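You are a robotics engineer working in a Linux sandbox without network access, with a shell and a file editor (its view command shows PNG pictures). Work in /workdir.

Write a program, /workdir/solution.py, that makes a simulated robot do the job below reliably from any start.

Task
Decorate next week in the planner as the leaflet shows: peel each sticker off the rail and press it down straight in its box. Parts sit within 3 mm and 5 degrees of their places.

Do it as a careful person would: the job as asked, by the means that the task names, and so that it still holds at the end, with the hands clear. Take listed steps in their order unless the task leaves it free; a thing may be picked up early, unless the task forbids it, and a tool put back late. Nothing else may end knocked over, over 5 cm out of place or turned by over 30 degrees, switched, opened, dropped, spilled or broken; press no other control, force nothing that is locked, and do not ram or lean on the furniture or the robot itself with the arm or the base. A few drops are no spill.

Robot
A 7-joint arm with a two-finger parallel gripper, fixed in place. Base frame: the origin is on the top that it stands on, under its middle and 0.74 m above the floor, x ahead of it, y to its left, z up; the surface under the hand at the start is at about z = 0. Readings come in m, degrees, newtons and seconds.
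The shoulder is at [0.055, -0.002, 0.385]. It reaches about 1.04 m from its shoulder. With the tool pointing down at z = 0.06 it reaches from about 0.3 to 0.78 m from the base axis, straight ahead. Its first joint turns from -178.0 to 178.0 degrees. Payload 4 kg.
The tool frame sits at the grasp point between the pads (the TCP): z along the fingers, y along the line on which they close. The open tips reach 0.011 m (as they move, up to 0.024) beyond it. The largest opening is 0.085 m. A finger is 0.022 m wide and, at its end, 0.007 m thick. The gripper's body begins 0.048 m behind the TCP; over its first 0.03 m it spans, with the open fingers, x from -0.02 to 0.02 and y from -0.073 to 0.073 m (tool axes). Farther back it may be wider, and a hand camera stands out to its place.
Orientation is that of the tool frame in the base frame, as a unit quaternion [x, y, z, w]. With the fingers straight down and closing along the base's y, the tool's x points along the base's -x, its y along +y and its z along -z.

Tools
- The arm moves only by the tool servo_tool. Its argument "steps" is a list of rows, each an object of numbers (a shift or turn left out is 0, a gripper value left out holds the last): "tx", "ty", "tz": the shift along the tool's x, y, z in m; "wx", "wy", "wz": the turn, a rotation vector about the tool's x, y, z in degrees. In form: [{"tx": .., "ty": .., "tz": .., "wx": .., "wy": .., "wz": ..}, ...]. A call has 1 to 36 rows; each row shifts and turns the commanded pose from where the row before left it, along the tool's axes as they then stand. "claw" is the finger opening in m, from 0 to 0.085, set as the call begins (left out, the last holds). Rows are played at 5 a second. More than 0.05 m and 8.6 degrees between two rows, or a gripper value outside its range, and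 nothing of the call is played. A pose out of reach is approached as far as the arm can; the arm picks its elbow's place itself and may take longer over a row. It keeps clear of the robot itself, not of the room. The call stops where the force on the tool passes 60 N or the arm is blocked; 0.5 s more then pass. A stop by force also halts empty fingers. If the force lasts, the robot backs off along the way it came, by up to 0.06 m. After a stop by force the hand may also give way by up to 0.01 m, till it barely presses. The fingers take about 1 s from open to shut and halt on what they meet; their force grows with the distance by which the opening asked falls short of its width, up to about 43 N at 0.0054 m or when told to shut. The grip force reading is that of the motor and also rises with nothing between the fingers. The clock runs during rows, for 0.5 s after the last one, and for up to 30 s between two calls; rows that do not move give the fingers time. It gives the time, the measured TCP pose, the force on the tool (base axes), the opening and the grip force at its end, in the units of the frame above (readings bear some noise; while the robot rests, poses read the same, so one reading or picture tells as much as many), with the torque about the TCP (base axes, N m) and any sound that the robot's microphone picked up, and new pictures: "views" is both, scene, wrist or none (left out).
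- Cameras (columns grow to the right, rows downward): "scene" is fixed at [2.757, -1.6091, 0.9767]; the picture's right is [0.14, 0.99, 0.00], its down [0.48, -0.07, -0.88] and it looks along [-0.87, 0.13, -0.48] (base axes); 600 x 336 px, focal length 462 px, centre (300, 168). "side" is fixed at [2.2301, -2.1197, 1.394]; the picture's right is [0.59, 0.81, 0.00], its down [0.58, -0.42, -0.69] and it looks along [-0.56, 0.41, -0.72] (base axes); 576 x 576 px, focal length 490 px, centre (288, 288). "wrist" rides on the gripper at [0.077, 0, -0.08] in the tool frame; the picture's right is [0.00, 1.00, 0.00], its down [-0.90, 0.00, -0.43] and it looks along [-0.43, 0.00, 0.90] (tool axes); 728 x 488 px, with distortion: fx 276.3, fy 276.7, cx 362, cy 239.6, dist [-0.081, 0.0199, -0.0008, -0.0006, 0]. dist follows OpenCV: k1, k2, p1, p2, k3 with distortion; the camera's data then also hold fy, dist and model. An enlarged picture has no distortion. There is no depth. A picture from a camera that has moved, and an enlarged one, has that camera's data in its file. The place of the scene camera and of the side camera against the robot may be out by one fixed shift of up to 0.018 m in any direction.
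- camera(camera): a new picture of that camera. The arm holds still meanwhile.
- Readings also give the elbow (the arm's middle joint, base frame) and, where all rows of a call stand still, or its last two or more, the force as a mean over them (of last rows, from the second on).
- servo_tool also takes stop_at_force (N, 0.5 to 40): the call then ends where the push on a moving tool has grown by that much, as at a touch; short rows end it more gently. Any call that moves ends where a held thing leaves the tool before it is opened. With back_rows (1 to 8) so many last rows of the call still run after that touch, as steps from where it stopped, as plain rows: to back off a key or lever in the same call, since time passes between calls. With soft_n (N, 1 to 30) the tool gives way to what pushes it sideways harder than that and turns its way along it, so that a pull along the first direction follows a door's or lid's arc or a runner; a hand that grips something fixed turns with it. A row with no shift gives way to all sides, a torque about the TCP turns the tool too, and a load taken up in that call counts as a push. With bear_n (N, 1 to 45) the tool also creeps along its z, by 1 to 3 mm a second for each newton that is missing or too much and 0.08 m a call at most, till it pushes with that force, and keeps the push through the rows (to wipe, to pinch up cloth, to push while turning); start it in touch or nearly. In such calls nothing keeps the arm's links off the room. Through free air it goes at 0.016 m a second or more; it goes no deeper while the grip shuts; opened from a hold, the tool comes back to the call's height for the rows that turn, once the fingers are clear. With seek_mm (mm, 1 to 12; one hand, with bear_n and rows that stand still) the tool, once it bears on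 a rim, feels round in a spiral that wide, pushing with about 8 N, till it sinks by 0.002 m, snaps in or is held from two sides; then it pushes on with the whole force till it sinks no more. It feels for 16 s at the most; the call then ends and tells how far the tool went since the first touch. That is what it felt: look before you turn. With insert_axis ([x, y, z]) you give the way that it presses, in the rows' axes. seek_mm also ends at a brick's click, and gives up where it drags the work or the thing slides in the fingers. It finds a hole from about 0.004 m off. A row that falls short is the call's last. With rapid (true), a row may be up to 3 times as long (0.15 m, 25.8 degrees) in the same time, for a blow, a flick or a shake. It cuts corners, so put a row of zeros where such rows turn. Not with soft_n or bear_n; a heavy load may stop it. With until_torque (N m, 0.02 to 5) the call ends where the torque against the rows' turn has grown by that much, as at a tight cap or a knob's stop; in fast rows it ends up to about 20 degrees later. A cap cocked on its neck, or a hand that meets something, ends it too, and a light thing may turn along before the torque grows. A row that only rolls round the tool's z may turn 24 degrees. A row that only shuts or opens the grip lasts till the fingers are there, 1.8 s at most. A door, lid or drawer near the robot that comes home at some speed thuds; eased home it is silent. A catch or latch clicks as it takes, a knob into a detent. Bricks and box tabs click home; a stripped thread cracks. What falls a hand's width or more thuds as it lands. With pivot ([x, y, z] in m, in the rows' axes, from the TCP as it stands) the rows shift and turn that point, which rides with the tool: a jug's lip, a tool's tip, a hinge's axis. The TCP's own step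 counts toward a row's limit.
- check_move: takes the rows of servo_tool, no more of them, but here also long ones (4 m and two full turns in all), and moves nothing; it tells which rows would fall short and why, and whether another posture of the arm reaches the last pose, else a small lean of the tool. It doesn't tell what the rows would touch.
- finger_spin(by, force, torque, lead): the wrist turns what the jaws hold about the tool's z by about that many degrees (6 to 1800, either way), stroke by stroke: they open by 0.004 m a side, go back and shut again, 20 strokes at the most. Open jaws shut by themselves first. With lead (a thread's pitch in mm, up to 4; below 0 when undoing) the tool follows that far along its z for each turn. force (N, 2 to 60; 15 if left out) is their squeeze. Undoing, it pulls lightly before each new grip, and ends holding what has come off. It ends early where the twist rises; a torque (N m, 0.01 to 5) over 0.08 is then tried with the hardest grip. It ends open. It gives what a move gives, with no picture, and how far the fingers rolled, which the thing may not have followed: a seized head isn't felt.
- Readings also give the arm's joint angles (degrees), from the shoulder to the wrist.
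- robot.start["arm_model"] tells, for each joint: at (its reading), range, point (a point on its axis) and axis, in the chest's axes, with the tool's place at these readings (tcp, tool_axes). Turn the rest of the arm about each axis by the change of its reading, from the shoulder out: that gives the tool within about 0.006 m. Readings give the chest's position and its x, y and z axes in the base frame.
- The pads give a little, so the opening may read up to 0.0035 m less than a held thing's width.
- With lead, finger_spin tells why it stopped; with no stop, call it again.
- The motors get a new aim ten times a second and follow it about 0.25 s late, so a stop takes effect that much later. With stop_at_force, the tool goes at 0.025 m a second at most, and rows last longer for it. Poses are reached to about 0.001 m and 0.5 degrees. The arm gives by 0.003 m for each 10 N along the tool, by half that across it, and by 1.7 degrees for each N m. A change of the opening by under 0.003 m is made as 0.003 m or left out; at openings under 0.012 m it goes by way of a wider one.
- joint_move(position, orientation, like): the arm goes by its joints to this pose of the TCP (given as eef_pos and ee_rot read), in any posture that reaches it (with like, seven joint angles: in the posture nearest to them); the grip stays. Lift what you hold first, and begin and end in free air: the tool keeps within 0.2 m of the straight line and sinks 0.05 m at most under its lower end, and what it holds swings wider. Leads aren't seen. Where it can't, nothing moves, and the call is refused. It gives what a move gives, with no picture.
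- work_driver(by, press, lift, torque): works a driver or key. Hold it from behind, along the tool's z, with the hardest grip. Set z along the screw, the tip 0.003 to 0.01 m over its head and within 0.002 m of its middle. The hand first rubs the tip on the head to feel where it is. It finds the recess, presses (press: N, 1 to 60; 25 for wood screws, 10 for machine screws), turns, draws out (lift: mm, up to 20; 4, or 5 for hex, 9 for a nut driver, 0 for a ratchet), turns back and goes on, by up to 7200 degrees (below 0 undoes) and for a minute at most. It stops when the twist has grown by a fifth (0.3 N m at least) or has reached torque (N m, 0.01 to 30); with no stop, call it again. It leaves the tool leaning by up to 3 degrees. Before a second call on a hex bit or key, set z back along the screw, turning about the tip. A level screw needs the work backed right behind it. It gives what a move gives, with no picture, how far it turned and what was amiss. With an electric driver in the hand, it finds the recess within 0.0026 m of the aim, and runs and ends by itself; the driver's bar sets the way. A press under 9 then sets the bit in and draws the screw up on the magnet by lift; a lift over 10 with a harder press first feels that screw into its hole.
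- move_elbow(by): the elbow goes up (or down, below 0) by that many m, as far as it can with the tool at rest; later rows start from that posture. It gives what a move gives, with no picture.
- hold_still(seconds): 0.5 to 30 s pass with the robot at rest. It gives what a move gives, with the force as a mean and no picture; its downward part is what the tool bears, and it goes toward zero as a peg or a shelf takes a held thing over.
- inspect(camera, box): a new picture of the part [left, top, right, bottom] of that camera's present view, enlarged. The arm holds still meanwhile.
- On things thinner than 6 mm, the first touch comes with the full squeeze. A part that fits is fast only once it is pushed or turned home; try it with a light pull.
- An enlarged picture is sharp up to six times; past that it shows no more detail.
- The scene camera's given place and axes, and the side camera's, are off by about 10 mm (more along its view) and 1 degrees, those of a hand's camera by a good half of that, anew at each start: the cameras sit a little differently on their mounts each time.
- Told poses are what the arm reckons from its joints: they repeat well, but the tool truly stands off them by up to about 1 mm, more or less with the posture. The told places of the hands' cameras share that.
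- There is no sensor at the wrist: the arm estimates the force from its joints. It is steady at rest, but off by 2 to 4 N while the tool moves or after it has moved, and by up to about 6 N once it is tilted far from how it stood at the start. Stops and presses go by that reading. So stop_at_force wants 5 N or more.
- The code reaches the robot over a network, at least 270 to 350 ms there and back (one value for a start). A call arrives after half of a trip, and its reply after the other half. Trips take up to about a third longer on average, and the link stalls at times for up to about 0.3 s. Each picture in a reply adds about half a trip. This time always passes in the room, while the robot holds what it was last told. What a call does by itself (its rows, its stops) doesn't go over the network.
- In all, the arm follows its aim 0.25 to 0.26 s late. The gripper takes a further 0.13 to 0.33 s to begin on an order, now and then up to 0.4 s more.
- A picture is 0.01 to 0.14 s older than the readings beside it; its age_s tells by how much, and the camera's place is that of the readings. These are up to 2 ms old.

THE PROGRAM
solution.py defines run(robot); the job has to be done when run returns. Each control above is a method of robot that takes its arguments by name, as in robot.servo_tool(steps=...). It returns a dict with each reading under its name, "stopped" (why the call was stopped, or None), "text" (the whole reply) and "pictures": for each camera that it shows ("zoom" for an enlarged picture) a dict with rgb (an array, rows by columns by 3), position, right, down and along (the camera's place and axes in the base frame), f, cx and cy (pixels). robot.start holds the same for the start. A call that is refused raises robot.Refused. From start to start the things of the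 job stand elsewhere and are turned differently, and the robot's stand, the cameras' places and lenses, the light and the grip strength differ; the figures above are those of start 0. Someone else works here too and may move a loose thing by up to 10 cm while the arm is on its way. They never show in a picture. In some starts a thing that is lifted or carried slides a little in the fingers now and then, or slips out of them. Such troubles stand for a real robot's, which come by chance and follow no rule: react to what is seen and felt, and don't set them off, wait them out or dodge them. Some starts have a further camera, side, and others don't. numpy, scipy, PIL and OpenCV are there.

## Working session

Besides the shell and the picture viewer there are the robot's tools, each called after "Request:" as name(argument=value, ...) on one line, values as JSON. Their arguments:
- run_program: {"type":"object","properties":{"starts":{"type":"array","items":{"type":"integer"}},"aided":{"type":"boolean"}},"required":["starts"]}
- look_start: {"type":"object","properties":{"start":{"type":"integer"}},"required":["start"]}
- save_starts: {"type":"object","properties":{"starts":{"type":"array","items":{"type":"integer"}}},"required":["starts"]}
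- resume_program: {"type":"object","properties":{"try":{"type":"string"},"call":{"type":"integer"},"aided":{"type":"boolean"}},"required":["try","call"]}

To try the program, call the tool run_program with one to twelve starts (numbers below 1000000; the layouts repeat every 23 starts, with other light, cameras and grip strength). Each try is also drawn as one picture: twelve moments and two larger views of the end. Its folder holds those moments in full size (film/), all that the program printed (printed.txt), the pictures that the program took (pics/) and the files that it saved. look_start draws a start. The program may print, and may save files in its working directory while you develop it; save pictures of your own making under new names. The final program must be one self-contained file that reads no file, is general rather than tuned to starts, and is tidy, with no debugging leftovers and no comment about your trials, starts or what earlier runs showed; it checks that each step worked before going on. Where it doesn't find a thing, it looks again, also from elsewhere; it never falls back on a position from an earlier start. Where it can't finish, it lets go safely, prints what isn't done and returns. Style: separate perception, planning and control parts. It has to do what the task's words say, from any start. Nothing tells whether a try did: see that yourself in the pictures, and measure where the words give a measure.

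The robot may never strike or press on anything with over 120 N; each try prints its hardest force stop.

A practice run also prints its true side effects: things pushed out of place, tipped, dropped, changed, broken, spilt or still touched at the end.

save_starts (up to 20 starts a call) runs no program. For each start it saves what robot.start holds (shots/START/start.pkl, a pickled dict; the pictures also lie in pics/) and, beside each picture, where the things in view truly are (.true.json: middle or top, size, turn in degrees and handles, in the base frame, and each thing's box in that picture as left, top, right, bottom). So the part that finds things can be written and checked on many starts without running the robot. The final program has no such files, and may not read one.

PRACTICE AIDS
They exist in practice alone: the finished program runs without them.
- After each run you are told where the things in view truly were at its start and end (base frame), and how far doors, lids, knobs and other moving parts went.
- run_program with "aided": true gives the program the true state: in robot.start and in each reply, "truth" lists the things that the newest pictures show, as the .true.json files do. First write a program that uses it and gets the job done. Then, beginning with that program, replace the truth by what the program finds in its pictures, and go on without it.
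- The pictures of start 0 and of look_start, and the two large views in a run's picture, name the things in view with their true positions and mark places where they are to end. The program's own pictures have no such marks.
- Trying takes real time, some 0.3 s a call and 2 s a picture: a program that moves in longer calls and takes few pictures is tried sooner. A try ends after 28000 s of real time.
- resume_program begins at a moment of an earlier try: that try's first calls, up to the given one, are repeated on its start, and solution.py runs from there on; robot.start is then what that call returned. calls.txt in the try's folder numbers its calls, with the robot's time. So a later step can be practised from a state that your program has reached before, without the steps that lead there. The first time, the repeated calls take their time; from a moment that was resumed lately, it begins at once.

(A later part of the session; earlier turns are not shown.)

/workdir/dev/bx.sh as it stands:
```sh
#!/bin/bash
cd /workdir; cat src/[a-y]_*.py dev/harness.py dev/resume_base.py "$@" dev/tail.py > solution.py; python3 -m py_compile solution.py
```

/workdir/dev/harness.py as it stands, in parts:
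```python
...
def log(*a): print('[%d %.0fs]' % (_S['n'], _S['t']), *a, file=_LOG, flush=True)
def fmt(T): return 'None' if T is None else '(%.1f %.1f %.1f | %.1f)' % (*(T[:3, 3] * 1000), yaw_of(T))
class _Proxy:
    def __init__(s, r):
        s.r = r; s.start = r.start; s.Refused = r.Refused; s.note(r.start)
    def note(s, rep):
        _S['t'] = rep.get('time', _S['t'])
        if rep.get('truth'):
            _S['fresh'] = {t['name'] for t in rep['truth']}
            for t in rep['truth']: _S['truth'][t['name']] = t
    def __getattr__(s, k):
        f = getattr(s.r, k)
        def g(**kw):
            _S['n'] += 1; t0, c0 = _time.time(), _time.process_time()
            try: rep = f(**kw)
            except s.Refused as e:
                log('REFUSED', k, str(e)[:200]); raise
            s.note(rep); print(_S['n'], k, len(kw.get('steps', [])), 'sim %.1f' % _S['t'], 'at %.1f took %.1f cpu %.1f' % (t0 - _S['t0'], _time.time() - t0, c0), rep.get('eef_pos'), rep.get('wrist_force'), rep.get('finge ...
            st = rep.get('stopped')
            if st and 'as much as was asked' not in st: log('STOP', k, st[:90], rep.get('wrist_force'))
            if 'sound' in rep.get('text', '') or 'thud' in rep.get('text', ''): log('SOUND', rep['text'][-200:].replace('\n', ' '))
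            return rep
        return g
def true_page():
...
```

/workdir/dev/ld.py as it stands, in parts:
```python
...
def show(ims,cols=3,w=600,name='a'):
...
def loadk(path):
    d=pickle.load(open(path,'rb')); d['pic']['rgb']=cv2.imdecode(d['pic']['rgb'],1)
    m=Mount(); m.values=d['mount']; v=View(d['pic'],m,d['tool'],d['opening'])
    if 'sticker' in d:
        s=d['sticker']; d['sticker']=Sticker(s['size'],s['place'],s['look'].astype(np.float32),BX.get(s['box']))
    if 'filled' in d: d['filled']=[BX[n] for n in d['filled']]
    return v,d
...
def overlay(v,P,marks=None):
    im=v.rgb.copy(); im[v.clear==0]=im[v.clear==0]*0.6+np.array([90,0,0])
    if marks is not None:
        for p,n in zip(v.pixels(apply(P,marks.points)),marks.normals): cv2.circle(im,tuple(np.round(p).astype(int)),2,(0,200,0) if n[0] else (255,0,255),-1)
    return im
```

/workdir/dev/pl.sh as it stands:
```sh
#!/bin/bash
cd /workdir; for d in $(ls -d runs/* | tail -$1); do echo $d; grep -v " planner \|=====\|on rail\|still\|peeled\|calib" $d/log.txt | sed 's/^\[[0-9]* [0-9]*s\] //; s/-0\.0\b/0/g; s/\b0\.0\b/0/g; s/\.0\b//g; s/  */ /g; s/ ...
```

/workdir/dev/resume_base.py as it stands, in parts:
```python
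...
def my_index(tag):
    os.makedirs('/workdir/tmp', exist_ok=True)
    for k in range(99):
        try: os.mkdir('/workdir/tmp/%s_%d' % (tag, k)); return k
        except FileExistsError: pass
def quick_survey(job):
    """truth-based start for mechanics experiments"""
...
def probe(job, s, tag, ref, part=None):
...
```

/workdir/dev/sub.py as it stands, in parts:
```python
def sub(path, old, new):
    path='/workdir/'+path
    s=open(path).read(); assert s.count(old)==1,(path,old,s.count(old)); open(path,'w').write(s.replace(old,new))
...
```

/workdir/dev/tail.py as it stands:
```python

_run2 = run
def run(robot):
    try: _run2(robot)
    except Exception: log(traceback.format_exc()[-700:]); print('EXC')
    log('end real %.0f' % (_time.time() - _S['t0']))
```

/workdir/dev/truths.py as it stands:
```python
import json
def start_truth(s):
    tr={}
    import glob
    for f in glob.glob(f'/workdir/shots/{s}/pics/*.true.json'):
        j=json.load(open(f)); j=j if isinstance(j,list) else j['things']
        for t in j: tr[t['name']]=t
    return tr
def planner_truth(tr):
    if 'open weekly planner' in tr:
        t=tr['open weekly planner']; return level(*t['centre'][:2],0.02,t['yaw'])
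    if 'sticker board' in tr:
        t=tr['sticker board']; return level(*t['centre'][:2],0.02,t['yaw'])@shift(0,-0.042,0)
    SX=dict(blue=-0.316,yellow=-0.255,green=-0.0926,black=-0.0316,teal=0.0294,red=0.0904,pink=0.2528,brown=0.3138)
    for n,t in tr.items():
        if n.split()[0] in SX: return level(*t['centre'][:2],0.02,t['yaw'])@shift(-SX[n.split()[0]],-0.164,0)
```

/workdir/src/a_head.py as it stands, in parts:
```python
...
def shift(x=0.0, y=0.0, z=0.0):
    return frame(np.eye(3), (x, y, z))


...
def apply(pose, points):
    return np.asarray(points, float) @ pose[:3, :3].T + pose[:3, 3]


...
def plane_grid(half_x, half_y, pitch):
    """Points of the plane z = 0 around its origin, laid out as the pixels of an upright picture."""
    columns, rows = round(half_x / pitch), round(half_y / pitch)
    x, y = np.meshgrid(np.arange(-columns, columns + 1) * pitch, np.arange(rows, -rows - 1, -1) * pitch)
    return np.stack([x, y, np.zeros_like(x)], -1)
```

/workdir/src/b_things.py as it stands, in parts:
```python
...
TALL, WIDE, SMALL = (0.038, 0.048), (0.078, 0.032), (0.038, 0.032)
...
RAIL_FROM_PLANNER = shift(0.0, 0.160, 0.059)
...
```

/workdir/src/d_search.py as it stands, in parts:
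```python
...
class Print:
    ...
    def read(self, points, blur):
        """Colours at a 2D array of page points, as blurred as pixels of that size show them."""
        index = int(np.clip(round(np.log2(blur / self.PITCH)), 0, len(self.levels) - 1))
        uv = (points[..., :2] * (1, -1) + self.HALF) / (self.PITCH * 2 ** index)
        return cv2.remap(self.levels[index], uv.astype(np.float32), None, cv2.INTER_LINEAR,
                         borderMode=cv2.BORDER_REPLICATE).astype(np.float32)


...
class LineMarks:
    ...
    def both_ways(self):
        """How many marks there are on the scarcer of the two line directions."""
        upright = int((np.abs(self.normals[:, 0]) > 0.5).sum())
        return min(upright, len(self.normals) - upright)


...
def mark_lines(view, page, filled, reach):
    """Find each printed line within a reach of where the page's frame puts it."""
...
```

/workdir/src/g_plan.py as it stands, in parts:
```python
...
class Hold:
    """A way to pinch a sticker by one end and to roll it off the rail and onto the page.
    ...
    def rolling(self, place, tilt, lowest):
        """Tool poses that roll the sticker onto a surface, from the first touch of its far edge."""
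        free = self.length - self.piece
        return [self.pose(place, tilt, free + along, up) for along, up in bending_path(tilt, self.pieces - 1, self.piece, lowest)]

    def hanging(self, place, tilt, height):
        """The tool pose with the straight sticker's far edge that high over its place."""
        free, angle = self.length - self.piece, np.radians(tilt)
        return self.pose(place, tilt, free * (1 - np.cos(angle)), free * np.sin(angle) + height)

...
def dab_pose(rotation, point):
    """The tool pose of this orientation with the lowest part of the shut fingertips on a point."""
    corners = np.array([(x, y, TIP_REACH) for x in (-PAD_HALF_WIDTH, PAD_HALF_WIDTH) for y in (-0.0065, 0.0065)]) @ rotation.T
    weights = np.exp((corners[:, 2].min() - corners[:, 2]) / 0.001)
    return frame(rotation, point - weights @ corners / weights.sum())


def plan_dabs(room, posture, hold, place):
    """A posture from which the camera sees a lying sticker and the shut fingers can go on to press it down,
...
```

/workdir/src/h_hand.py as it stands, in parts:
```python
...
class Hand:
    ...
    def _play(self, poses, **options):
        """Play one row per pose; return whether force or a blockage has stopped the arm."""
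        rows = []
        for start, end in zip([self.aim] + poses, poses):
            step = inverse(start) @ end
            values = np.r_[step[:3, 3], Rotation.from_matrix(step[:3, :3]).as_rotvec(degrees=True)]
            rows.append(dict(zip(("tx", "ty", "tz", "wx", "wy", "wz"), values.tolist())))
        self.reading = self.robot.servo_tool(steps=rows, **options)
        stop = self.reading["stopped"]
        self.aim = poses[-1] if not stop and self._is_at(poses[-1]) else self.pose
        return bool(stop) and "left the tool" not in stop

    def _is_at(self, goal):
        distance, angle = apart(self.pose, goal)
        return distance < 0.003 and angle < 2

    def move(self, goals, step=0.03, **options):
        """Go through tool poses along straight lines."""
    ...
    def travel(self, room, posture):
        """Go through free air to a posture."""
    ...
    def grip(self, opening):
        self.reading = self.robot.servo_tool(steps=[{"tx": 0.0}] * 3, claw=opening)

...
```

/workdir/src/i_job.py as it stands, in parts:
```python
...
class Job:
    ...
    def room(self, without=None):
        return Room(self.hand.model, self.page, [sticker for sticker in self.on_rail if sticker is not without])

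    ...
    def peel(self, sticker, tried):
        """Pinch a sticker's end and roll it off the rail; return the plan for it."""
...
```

```bash
cd /workdir; cat > dev/p4.py <<'E'
def run(robot):
    robot = _Proxy(robot); job = Job(robot); h = job.hand; k = my_index('p4')
    S = quick_survey(job); job.on_rail = []
    for name in ('red', 'green'):
        s = S[name]; hold = Hold(TALL, 0, 0, 1); B = job.page @ s.box.place; room = job.room()
        h.travel(room, plan_dabs(room, h.posture, hold, B)); P = dab_pose(h.aim[:3, :3], B[:3, 3])
        def mv(x, y, z=0): return shift(*(B[:3, :3] @ (x / 1000, y / 1000, z / 1000))) @ P
        def go(pts, **o):
            ps = [mv(*p) for p in pts]; h._play(ps, **o)
            if not h.reading['stopped']: h.aim = ps[-1]
            return e(pts[-1])
        def e(p=(0, 0, 0)): return '[%.1f %.1f %.1f F%.0f]' % (*(B[:3, :3].T @ (h.pose - mv(p[0], p[1], max(p[2], 0)))[:3, 3] * 1000), h.reading['wrist_force'][2])
        h.move([mv(0, 0, 10)]); log(name, e((0, 0, 10)), np.round(h.posture))
        log('small y', *[go([(0, y, 10)]) for y in (1, 2, 3, 1, -1, 0)])
        log('small x', *[go([(x, 0, 10)]) for x in (1, 2, 3, 1, -1, 0)])
        for step in (2, 5, 20):
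            a = go([(0, 0, z) for z in np.arange(10 - step, -10.1, -step)])
            if step == 2 and name == 'red': log(h.reading['text'][:900].replace('\n', ' | '), list(h.reading))
            b = go([(0, 0, -10)] * 3); c = go([(0, 0, -10)] * 12)
            log('press step', step, a, b, c, 'up', go([(0, 0, 0), (0, 0, 10)]), go([(0, 0, 10)] * 3))
        a = go([(0, 0, z) for z in (4, -2)]); log('two stage', a, go([(0, 0, -6)]), go([(0, 0, -10)]), go([(0, 0, -14)]), 'up', go([(0, 0, 2)]), go([(0, 0, 10)]))
        a = go([(0, 0, 3)]); h._play([mv(0, 0, 3)] * 12, bear_n=12); log('bear', a, e(), h.reading['stopped'], h.reading['text'][:200].replace('\n', ' | '))
        h.aim = h.pose; log('up', go([(0, 0, 10)]))
        h.move([mv(0, 0, 100)])
E
dev/bx.sh dev/p4.py
```

```text
(no output)
```

Request:
run_program(starts=[0], aided=true)

```text
start 0: the program ran to its end; ended at 142 s after 87 calls; force stops 0; side effects: none; picture: runs/026_start0/film.png
truly, at the start (base frame, m): blue dotted sticker middle [0.204, -0.238, 0.079], turned 0.0 degrees; yellow sunflower sticker middle [0.265, -0.238, 0.079], turned 0.0 degrees; purple garland sticker middle [0.346, -0.239, 0.079], turned 0.0 degrees; green gingham sticker middle [0.427, -0.238, 0.079], turned 0.0 degrees; black night-flower sticker middle [0.488, -0.238, 0.079], turned 0.0 degrees; teal checklist sticker middle [0.549, -0.238, 0.079], turned 0.0 degrees; red pinstripe sticker middle [0.61, -0.238, 0.079], turned 0.0 degrees; orange striped sticker middle [0.692, -0.239, 0.079], turned 0.0 degrees; pink paw-print sticker middle [0.773, -0.238, 0.079], turned 0.0 degrees; brown leopard sticker middle [0.834, -0.238, 0.079], turned 0.0 degrees; open weekly planner middle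 [0.52, -0.402, 0.024], turned 0.0 degrees; sticker board middle [0.52, -0.36, 0.04], turned 0.0 degrees
truly, at the end (base frame, m): blue dotted sticker middle [0.204, -0.238, 0.079], turned 0.0 degrees; purple garland sticker middle [0.346, -0.24, 0.079], turned 0.0 degrees; green gingham sticker middle [0.428, -0.238, 0.079], turned 0.0 degrees; black night-flower sticker middle [0.489, -0.238, 0.079], turned 0.0 degrees; teal checklist sticker middle [0.55, -0.238, 0.079], turned 0.0 degrees; red pinstripe sticker middle [0.611, -0.238, 0.079], turned 0.0 degrees; orange striped sticker middle [0.692, -0.24, 0.079], turned 0.0 degrees; pink paw-print sticker middle [0.773, -0.238, 0.079], turned 0.0 degrees; brown leopard sticker middle [0.834, -0.238, 0.079], turned 0.0 degrees; open weekly planner middle [0.52, -0.402, 0.024], turned 0.0 degrees; sticker board middle [0.52, -0.36, 0.04], turned 0.0 degrees; layout leaflet middle [0.517, 0.005, 0.133], turned -4.0 degrees
```

```bash
cd /workdir; dev/pl.sh 1 | cut -c1-1300
```

```text
runs/026_start0
red [0 0.4 0.4 F1] [-31 68 2 61 -3 32 34]
small y [0.3 0.4 -0.3 F0] [0.7 0.5 -0.3 F1] [-0.5 0.5 -0.1 F0] [0.5 0.2 0.2 F0] [0 0.1 0 F1] [0.4 0.6 0 F-0]
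small x [0.4 0.1 0.2 F-0] [0.1 0.1 -0.2 F1] [0.1 -0.1 -0.2 F0] [0.2 0 0 F1] [0 0.1 0 F1] [0.3 0.1 0.1 F2]
time: 39.3 | eef_pos: [0.6877, -0.3907, 0.0407] | ee_rot: [0.985, 0.004, 0.148, 0.089] | wrist_force: [-2.5, 2, 6.3] | moment: [0.28, 0.01, 0.12] | finger_gap: 0.0856 | gripper_force: 1.8 | joint angles: [-31.6, 69.3, 1.4, 60.7, -3.3, 30.3, 34.9] | elbow: [0.3921, -0.211, 0.534] | joints allow a turn about the tool's z of: [240, -180] | chest position: [0.0001, -0.0001, 0.3848] | chest axes: [[1, 0, 0.0001], [0, 1, -0.0001], [-0.0001, 0.0001, 1]] ['stopped', 'text', 'time', 'eef_pos', 'ee_rot', 'wrist_force', 'moment', 'finger_gap', 'gripper_force', 'joint angles', 'elbow', "joints allow a turn about the tool's z of", 'chest position', 'chest axes', 'truth', 'pictures']
press step 2 [0.8 1 -6.1 F6] [0.7 0.9 -6.1 F6] [0.7 0.9 -6.1 F6] up [-0.8 0.1 -0.5 F-1] [-0.4 0 -0.3 F-0]
press step 5 [0.4 0.8 -5.7 F7] [0.5 1.1 -6 F7] [0.5 1.1 -6 F7] up [-0.9 0.2 -0.5 F0] [-0.7 0.2 -0.5 F0]
press step 20 [0.9 0.9 -6.4 F6] [0.9 1 -6.6 F6] [0.9 1 -6.6 F6] up [-1 0 -0.3 F1] [-0.5 -0.2 -0.5 F1]
two stage [-0.5 0.1 -1.9 F1] [-0.3 -0.3 -5 F2] [0.3 0.9 -6.1 F6] [0.9 3.4 -8.2 F10] up [-0.7 0.7 -1.3 F-0] [-0.2 -0.2 -0.5 F-0]
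bear [0.1 0.1 0.4 F-0] [6.7 -0.9 -8.3 F11] None time: 76.5 | eef_pos: [0.6936, -0.3926, 0.0385] | ee_rot: [0.985, 0.004, 0.148, 0.084] | wrist_force: [-3.6, 4.1, 10.8] | mean force: [-2.65, 3.03, 8.12] | moment: [0.54, 0.08, 0.16] | finger_gap: 0.0868 | gripper_
up [-2 -2.3 -6.9 F0]
green [-0.2 0.2 -0.6 F0] [-47 63 0 68 0 48 47]
small y [-0.2 0.3 0 F1] [0.1 -0.1 0 F1] [-0.1 0.2 0 F0] [-0.2 -0.3 0 F1] [-0.7 -0.3 0.1 F0] [-0.3 0.2 -0.1 F-0]
small x [-0.4 -0.2 -0.2 F1] [-0.3 -0.2 0 F1] [0.3 0.3 -0.1 F0] [-0.2 -0.1 0 F1] [-0.3 0.4 -0.1 F1] [0.2 0.4 0 F1]
press step 2 [0.1 0 -9.9 F2] [0.1 0 -9.6 F2] [0.1 0 -9.6 F2] up [0 -0.1 0.4 F1] [0 0 0.1 F1]
press step 5 [-0.1 0.1 -10.4 F1] [-0.1 0.1 -10.1 F1] [-0.1 0.1 -10.1 F1] up [-0.4 0.2 -0.3 F0] [-0.4 0.2 -0.6 F0]
press step 20 [-0.5 0 -9.7 F1] [-0.5 0.1 -9.7 F1] [-0.5 0.1 -9.7 F1] up [0 0 -0.4 F-0] [0.1 0.1 -0.4 F-0]
two stage [-0.2 0.2 -2.2 F1] [0.1 0 -6.5 F1] [0.5 -0.4 -9.7 F-1] [0.5 -0.5 -13.4 F2] up [-0.2 -0.3 0.1 F0] [-0.6 -0.1 -0.4 F0]
bear [-0.3 0.1 0.2 F0] [0.2 -0.6 -13.5 F13] None time: 137.5 | eef_pos: [0.4764, -0.4462, 0.0306] | ee_rot: [1, 0.002, 0, 0] | wrist_force: [-3.6, 3.1, 12.7] | mean force: [-2.11, 1.91, 8.5] | moment: [0.12, 0.15, 0.07] | finger_gap: 0.0856 | gripper_force:
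up [-0.7 1.5 -6.9 F0]
end real 168
```

```bash
cd /workdir
cat dev/sub.py; python3 - <<'E'
exec(open('/workdir/dev/sub.py').read())
import re
p='/workdir/src/h_hand.py'; s=open(p).read()
s=s.replace("self.aim = poses[-1] if not stop and self._is_at(poses[-1]) else self.pose","self.aim = self.pose if stop else poses[-1]")
open(p,'w').write(s)
p='/workdir/dev/harness.py'; s=open(p).read()
s=s.replace("""            if 'sound' in rep.get('text', '') or 'thud' in rep.get('text', ''): log('SOUND', rep['text'][-200:].replace('\\n', ' '))
""","""            odd = [l for l in rep.get('text', '').split('\\n') if l and l.split(':')[0] not in _STD and k not in ('camera', 'inspect') and not l.startswith('stopped')]
            if odd: log('TEXT', k, ' | '.join(odd)[:200])
""")
s=s.replace("class _Proxy:","_STD = ('time', 'eef_pos', 'ee_rot', 'wrist_force', 'mean force', 'moment', 'finger_gap', 'gripper_force', 'joint angles', 'elbow', \"joints allow a turn about the tool's z of\", 'chest position', 'chest axes')\nclass _Proxy:")
open(p,'w').write(s)
E
cat > dev/p5.py <<'E'
def run(robot):
    robot = _Proxy(robot); job = Job(robot); h = job.hand; k = my_index('p5'); log('EXP', k)
    S = quick_survey(job); s = S['black']; job.track = job.page
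    plan = job.peel(s, []); hold = plan.hold; B = job.page @ s.box.place
    def mv(x, y, z=0): return shift(*(B[:3, :3] @ (x / 1000, y / 1000, z / 1000)))
    h.move([hold.hanging(B, 65, 0.08)], 0.045)
    path = [hold.hanging(B, 65, 0.006)] + hold.rolling(B, 65, 0.005); P = path[-1]
    def go(tag, *pts, wait=0):
        h._play([mv(*p) @ P for p in pts] + [mv(*pts[-1]) @ P] * wait); probe(job, s, tag, P)
    def lay(tag, d=(0, 0)):
        h.move([mv(*d) @ path[0]]); h.move([mv(*d) @ p for p in path[1:]], 0.006); probe(job, s, tag, P)
    lay('laid')
    if k % 3 == 0:
        go('pull', (0, -2), (0, -4)); go('pull', (0, -6), (0, -8)); go('wait', (0, -8), wait=15); go('pull', (0, -10), (0, -12))
        go('up', (0, -12, 3)); go('up', (0, -12, 6)); go('up', (0, -12, 10)); go('up', (0, -12, 15)); go('up', (0, -12, 30))
        lay('relaid'); go('wait', (0, 0), wait=15); go('pull', (0, -2), (0, -4)); go('pull', (0, -6), (0, -8))
    elif k % 3 == 1:
        go('side', (2, 0), (4, 0)); go('side', (6, 0), (8, 0)); go('wait', (8, 0), wait=15); go('pull', (8, -2), (8, -4)); go('pull', (8, -6), (8, -8))
        go('up', (8, -8, 3)); go('up', (8, -8, 6)); go('up', (8, -8, 10)); go('up', (8, -8, 30))
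        lay('relaid'); go('up', (0, 0, 3)); go('up', (0, 0, 6)); go('up', (0, 0, 10)); go('up', (0, 0, 15))
    else:
        go('push', (0, 2), (0, 4)); go('push', (0, 6), (0, 8)); go('pull', (0, 6), (0, 4)); go('pull', (0, 2), (0, 0)); go('pull', (0, -2), (0, -4))
        go('down', (0, -4, -2), (0, -4, -4)); go('pull', (0, -6, -4), (0, -8, -4)); go('press', (0, -8, -8), (0, -8, -12))
        go('rise', (0, -8, -3)); go('pull', (0, -10, -3), (0, -12, -3))
        go('press', (0, -12, -8), (0, -12, -12)); log('F', h.reading['wrist_force']); h.grip(0.005); log('F', h.reading['wrist_force']); probe(job, s, 'open5', P)
        go('rise', (0, -12, 0))
E
dev/bx.sh dev/p5.py
```

```text
def sub(path, old, new):
    path='/workdir/'+path
    s=open(path).read(); assert s.count(old)==1,(path,old,s.count(old)); open(path,'w').write(s.replace(old,new))
def between_(path, a, b, new):
    path='/workdir/'+path
    s=open(path).read(); i=s.index(a); j=s.index(b,i) if b else len(s); open(path,'w').write(s[:i]+new+s[j:])
```

Request:
run_program(starts=[5,28,74], aided=true)

```text
start 5: the program ran to its end; ended at 74 s after 48 calls; force stops 0; side effects: week black is still touched; picture: runs/027_start5/film.png
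truly, at the start (base frame, m): blue dotted sticker middle [0.204, -0.188, 0.079], turned 0.0 degrees; yellow sunflower sticker middle [0.265, -0.188, 0.079], turned 0.0 degrees; purple garland sticker middle [0.346, -0.19, 0.079], turned 0.0 degrees; green gingham sticker middle [0.427, -0.188, 0.079], turned 0.0 degrees; black night-flower sticker middle [0.488, -0.188, 0.079], turned 0.0 degrees; teal checklist sticker middle [0.549, -0.188, 0.079], turned 0.0 degrees; red pinstripe sticker middle [0.61, -0.188, 0.079], turned 0.0 degrees; orange striped sticker middle [0.692, -0.19, 0.079], turned 0.0 degrees; pink paw-print sticker middle [0.773, -0.188, 0.079], turned 0.0 degrees; brown leopard sticker middle [0.834, -0.188, 0.079], turned 0.0 degrees; layout leaflet middle [0.543, -0.003, 0.133], turned -3.0 degrees; sticker board middle [0.52, -0.31, 0.04], turned 0.0 degrees; open weekly planner middle [0.52, -0.352, 0.024], turned 0.0 degrees
truly, at the end (base frame, m): blue dotted sticker middle [0.204, -0.188, 0.079], turned 0.0 degrees; yellow sunflower sticker middle [0.265, -0.188, 0.079], turned 0.0 degrees; purple garland sticker middle [0.346, -0.19, 0.079], turned 0.0 degrees; green gingham sticker middle [0.427, -0.188, 0.079], turned 0.0 degrees; black night-flower sticker middle [0.563, -0.348, 0.028], turned 0.0 degrees; teal checklist sticker middle [0.549, -0.188, 0.079], turned 0.0 degrees; red pinstripe sticker middle [0.61, -0.188, 0.079], turned 0.0 degrees; orange striped sticker middle [0.692, -0.19, 0.079], turned 0.0 degrees; pink paw-print sticker middle [0.773, -0.188, 0.079], turned 0.0 degrees; brown leopard sticker middle [0.834, -0.189, 0.079], turned 0.0 degrees; open weekly planner middle [0.52, -0.352, 0.024], turned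 0.0 degrees; sticker board middle [0.52, -0.31, 0.04], turned 0.0 degrees; layout leaflet middle [0.543, -0.003, 0.133], turned -3.0 degrees

start 28: the program ran to its end; ended at 80 s after 51 calls; force stops 0; side effects: week black is still touched; picture: runs/027_start28/film.png
truly, at the start (base frame, m): blue dotted sticker middle [0.204, -0.188, 0.079], turned 0.0 degrees; yellow sunflower sticker middle [0.265, -0.188, 0.079], turned 0.0 degrees; purple garland sticker middle [0.346, -0.19, 0.079], turned 0.0 degrees; green gingham sticker middle [0.427, -0.188, 0.079], turned 0.0 degrees; black night-flower sticker middle [0.488, -0.188, 0.079], turned 0.0 degrees; teal checklist sticker middle [0.549, -0.188, 0.079], turned 0.0 degrees; red pinstripe sticker middle [0.61, -0.188, 0.079], turned 0.0 degrees; orange striped sticker middle [0.692, -0.19, 0.079], turned 0.0 degrees; pink paw-print sticker middle [0.773, -0.188, 0.079], turned 0.0 degrees; brown leopard sticker middle [0.834, -0.188, 0.079], turned 0.0 degrees; layout leaflet middle [0.543, -0.003, 0.133], turned -3.0 degrees; sticker board middle [0.52, -0.31, 0.04], turned 0.0 degrees; open weekly planner middle [0.52, -0.352, 0.024], turned 0.0 degrees
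truly, at the end (base frame, m): blue dotted sticker middle [0.204, -0.188, 0.079], turned 0.0 degrees; yellow sunflower sticker middle [0.265, -0.188, 0.079], turned 0.0 degrees; purple garland sticker middle [0.346, -0.19, 0.079], turned 0.0 degrees; green gingham sticker middle [0.427, -0.188, 0.079], turned 0.0 degrees; black night-flower sticker middle [0.56, -0.337, 0.036], turned 0.0 degrees; teal checklist sticker middle [0.549, -0.188, 0.079], turned 0.0 degrees; red pinstripe sticker middle [0.61, -0.188, 0.079], turned 0.0 degrees; orange striped sticker middle [0.692, -0.19, 0.079], turned 0.0 degrees; pink paw-print sticker middle [0.773, -0.188, 0.079], turned 0.0 degrees; brown leopard sticker middle [0.834, -0.188, 0.079], turned 0.0 degrees; open weekly planner middle [0.52, -0.352, 0.024], turned 0.0 degrees; sticker board middle [0.52, -0.31, 0.04], turned 0.0 degrees; layout leaflet middle [0.543, -0.003, 0.133], turned -3.0 degrees

start 74: the program ran to its end; ended at 80 s after 48 calls; force stops 0; side effects: week black is still touched; week black does not stay where it was left; picture: runs/027_start74/film.png
truly, at the start (base frame, m): blue dotted sticker middle [0.204, -0.188, 0.079], turned 0.0 degrees; yellow sunflower sticker middle [0.265, -0.188, 0.079], turned 0.0 degrees; purple garland sticker middle [0.346, -0.19, 0.079], turned 0.0 degrees; green gingham sticker middle [0.427, -0.188, 0.079], turned 0.0 degrees; black night-flower sticker middle [0.488, -0.188, 0.079], turned 0.0 degrees; teal checklist sticker middle [0.549, -0.188, 0.079], turned 0.0 degrees; red pinstripe sticker middle [0.61, -0.188, 0.079], turned 0.0 degrees; orange striped sticker middle [0.692, -0.19, 0.079], turned 0.0 degrees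; pink paw-print sticker middle [0.773, -0.188, 0.079], turned 0.0 degrees; brown leopard sticker middle [0.834, -0.188, 0.079], turned 0.0 degrees; open weekly planner middle [0.52, -0.352, 0.024], turned 0.0 degrees; sticker board middle [0.52, -0.31, 0.04], turned 0.0 degrees
truly, at the end (base frame, m): blue dotted sticker middle [0.204, -0.188, 0.079], turned 0.0 degrees; yellow sunflower sticker middle [0.265, -0.188, 0.079], turned 0.0 degrees; purple garland sticker middle [0.346, -0.19, 0.079], turned 0.0 degrees; green gingham sticker middle [0.427, -0.188, 0.079], turned 0.0 degrees; black night-flower sticker middle [0.563, -0.343, 0.029], turned 0.0 degrees; teal checklist sticker middle [0.549, -0.188, 0.079], turned 0.0 degrees; red pinstripe sticker middle [0.61, -0.188, 0.079], turned 0.0 degrees; orange striped sticker middle [0.692, -0.19, 0.079], turned 0.0 degrees; pink paw-print sticker middle [0.773, -0.188, 0.079], turned 0.0 degrees; brown leopard sticker middle [0.834, -0.188, 0.079], turned 0.0 degrees; open weekly planner middle [0.52, -0.352, 0.024], turned 0.0 degrees; sticker board middle [0.52, -0.31, 0.04], turned 0.0 degrees; layout leaflet middle [0.543, -0.003, 0.133], turned -3.0 degrees; album board middle [0.67, 0.01, -0.161], turned 0.0 degrees
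```

```bash
cd /workdir; dev/pl.sh 3 | cut -c1-200
```

```text
runs/027_start28
EXP 1
plan 0/8 side 1 tilts 35/65/88 [-53 69 0 63 -37 92 63]
STOP servo_tool stopped in row 16: the held thing left the tool; the commanded pose is now the measured on [-1.1, -0.1, -4.1]
laid box 0.2 0.1 0 [-0.2 -0.7 -0.1] (0.5 5.4 9.8 | 0) t12 z0-20 0.0003
side box 0.4 0.1 0 [0.7 -0.6 -0.4] (0.5 4.4 9.8 | 0) t10 z0-19 0.0003
side box 0.3 0 0 [8.1 0.4 -0.4] (6.5 5.4 9.8 | 0) t16 z0-20 0.0003
wait box 0.3 0.1 0 [8.2 -0.4 0.4] (6.5 5.4 9.8 | 0) t15 z0-19 0.0003
pull box 0.1 0.1 0 [7.9 -4.4 -0.3] (6.5 1.4 8.8 | 0) t14 z0-19 0.0003
pull box 0 0 0 [8 -8.3 0 ] (6.5 -1.6 8.8 | 0) t10 z0-18 0.0003
up box 0.1 0.2 0 [8.1 -7.7 3.3] (6.5 -1.6 9.8 | 0) t21 z0-21 0.0003
up box 0.1 0.1 0 [7.9 -8.1 6.3] (6.5 -2.6 11.8 | 0) t26 z0-24 0.0003
up box 0.2 0.1 0 [8.1 -7.6 10.7] (6.5 -2.6 13.8 | 0) t33 z0-28 0.0003
up box 0.1 0.1 0 [7.8 -7.3 29.6] (6.5 -9.6 24.8 | 0) t65 z3-47 0.0003
relaid box 0.3 0.1 0 [-0.1 0.5 -0.4] (-1.5 7.4 8.8 | 0) t2 z0-17 0.0003
up box 0.1 0 0 [0.2 1.1 3.4] (-1.5 7.4 9.8 | 0) t14 z0-21 0.0003
up box 0.2 0.2 0 [-0.2 0.5 4.9] (-1.5 6.4 10.8 | 0) t25 z0-22 0.0003
up box 0.2 0.1 0 [-0 0.7 9.8] (-1.5 6.4 12.8 | 0) t31 z0-26 0.0003
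up box 0.2 0.1 0 [-0.4 0.7 14.8] (-1.5 5.4 15.8 | 0) t39 z0-31 0.0003
end real 278
runs/027_start5
EXP 2
plan 0/8 side 1 tilts 35/65/88 [-52 69 0 63 -37 92 63]
laid box -0.1 0.6 0 [-0.1 0.3 0.2] (0.4 5.1 9.8 | 0.2) t20 z0-21
push box 0.1 0.9 0.1 [0 4.6 0.4] (1.4 10.1 9.8 | 0.2) t20 z0-20
push box -0.1 0.8 0.1 [0.2 8.3 0.3] (1.3 14.1 9.8 | 0.2) t20 z0-20
pull box 0.1 -0.1 0 [-0.3 5.6 -0.8] (1.4 10.1 9.8 | 0.2) t16 z0-19
pull box 0 1.1 0.1 [-0.1 0.4 0.4] (1.4 6.1 9.8 | 0.2) t17 z0-20
pull box -0.1 0.9 0.1 [-0.9 -3.7 -0.5] (0.4 2.1 8.8 | 0.2) t13 z0-18
down box -0.2 0.3 0.1 [-0.3 -3.5 -3.5] (1.4 3.1 7.8 | 0.2) t2 z0-15
pull box -0.1 1 0.1 [-0.4 -4 -3.5] (1.4 2.1 6.8 | 0.2) t0 z0-15
press box -0.1 0.9 0.1 [1.4 -6.9 -4.8] (2.4 -0.9 6.8 | 0.2) t0 z0-15
rise box 0 0.4 0.1 [-0.1 -8.1 -2.3] (0.4 -2.9 8.8 | 0.2) t10 z0-18
pull box 0 0.9 0.1 [-0.1 -10.9 -3.3] (1.4 -5.9 8.8 | 0.2) t13 z0-18
press box 0 1.2 0.1 [0.1 -11.2 -6.6] (1.4 -5.9 6.8 | 0.2) t0 z0-15
F [-2.1, 1.9, 8.6]
F [0.4, 0.1, 2.3]
open5 box -0.1 0.9 0.1 [0.4 -11.6 -5.6] (1.4 -6.9 6.8 | 0.2) t0 z0-14 0.0048
rise box -0.1 0.8 0.1 [-0.7 -11.7 -0.3] (1.4 -5.9 7.8 | 0.2) t0 z0-15 0.0048
end real 243
runs/027_start74
EXP 0
plan 0/8 side 1 tilts 35/65/88 [-52 69 0 63 -37 92 63]
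laid box 0.4 0.3 0 [-0.5 0.6 -0.4] (-1.1 4.2 9.8 | 0.1) t20 z0-20
pull box 0.8 0.4 0 [0 -3.9 -0.8] (0 0.2 9.8 | 0.1) t19 z0-20
pull box 0.4 0.4 0 [-0.3 -6.9 0 ] (0 -3.8 9.8 | 0.1) t19 z0-20
wait box 0.2 0.3 0 [-0.1 -7.9 0.1] (0 -3.8 9.8 | 0.1) t19 z0-20
pull box 0.4 0.4 0 [-0.7 -11.3 -0.2] (0 -7.8 9.8 | 0.1) t19 z0-20
up box 0.3 0.5 0 [0 -10.9 1.9] (0 -8.8 11.8 | 0.1) t27 z0-23
up box 0.4 0.3 0 [-0.2 -11.8 6.1] (0 -8.8 12.8 | 0.1) t31 z0-26
up box 0.4 0.4 0 [0.1 -11.1 10.3] (0 -8.8 14.8 | 0.1) t37 z0-30
up box 0.7 0.4 0 [0 -11.2 14.5] (0 -10.8 16.8 | 0.1) t45 z0-35
up box 0.4 0.6 0 [-0.6 -10.6 28.9] (0 -16.8 27.8 | 0.1) t65 z6-50
relaid box 0.4 0.2 0 [-0.2 1 -0.2] (-0.1 5.2 9.8 | 0.1) t17 z0-20
wait box 0.4 0.1 0 [-0.5 0.8 -0.1] (-0.1 5.2 8.8 | 0.1) t14 z0-19
pull box 0.5 0.5 0 [-0.3 -3.3 -0.6] (-1 1.2 8.8 | 0.1) t10 z0-18
pull box 0.4 0.4 0 [-0.4 -7.1 -0.3] (0 -2.8 8.8 | 0.1) t11 z0-18
end real 260
```

```bash
cd /workdir
cd dev; cat > t25.py <<'E'
exec(open('ld.py').read())
fs=['../runs/022_start1/304_laid.pkl','../runs/022_start5/329_laid.pkl','../runs/022_start16/345_laid.pkl','../runs/022_start5/204_laid.pkl','../runs/022_start1/160_laid.pkl','../runs/022_start5/265_lies.pkl']
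ims=[]
for f in fs:
    v,d=loadk(f); m=mark_lines(v,d['page'],d['filled']+[d['sticker'].box],0.004); ims.append(overlay(v,d['page'],m)); print(len(m.rays),m.both_ways())
show(ims,3,500)
E
python3 t25.py
```

```text
10 0
5 1
9 2
15 7
16 8
14 7
```

View /workdir/pics/a.png

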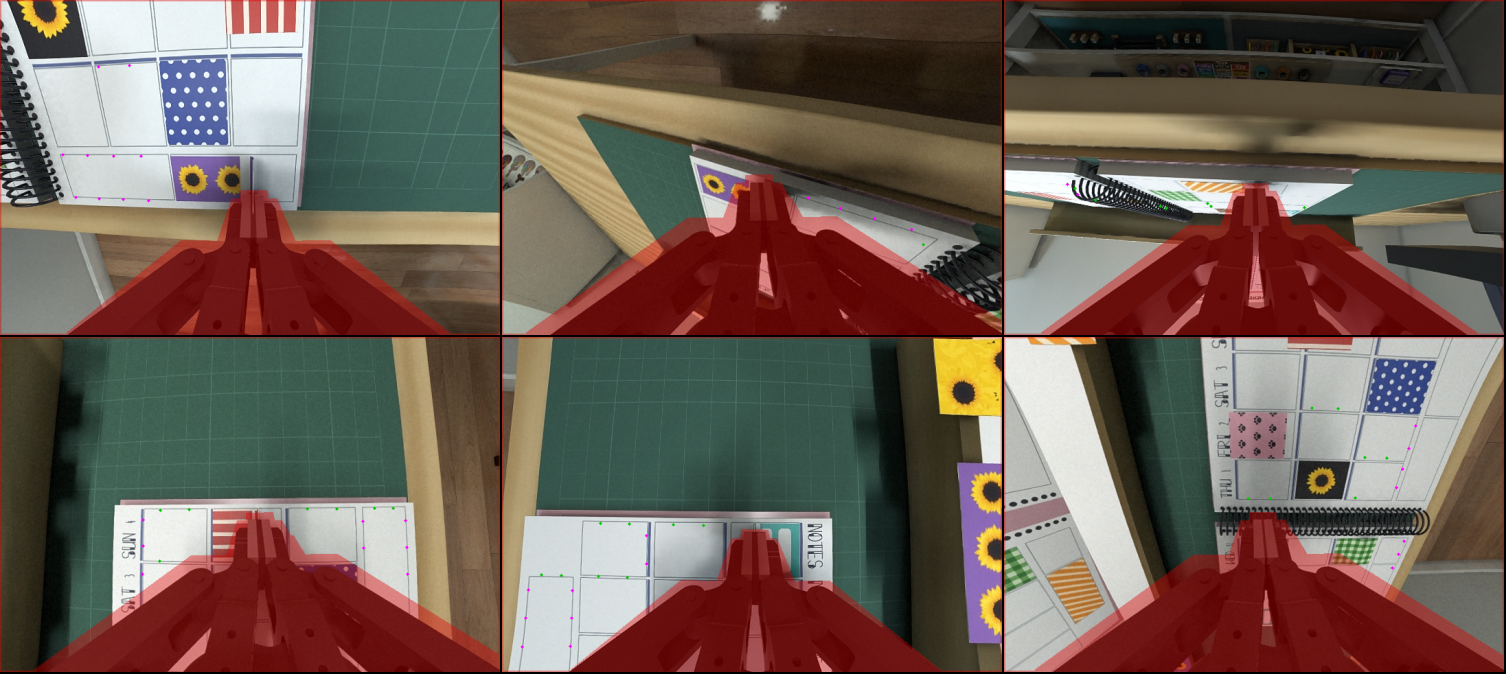

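```bash
cd /workdir/dev; cat > t26.py <<'E'
exec(open('ld.py').read()); exec(open('truths.py').read())
ims=[]
for f in ['../runs/022_start1/003_spot.pkl','../runs/022_start5/302_spot.pkl','../runs/022_start16/003_spot.pkl','../runs/022_start3/003_spot.pkl']:
    v,d=loadk(f); P=planner_truth({t['name']:t for t in d['truth']})
    rgb,sh=v.read(apply(P@RAIL_FROM_PLANNER,plane_grid(0.45,0.12,0.001))); rgb[~sh]*=0.3
    for y in (120,80): rgb[y,::6]=(255,0,0)
    for x in (105,795): rgb[::6,x]=(255,0,0)
    ims.append(rgb)
show(ims,2,750)
E
python3 t26.py
```

```text
(no output)
```

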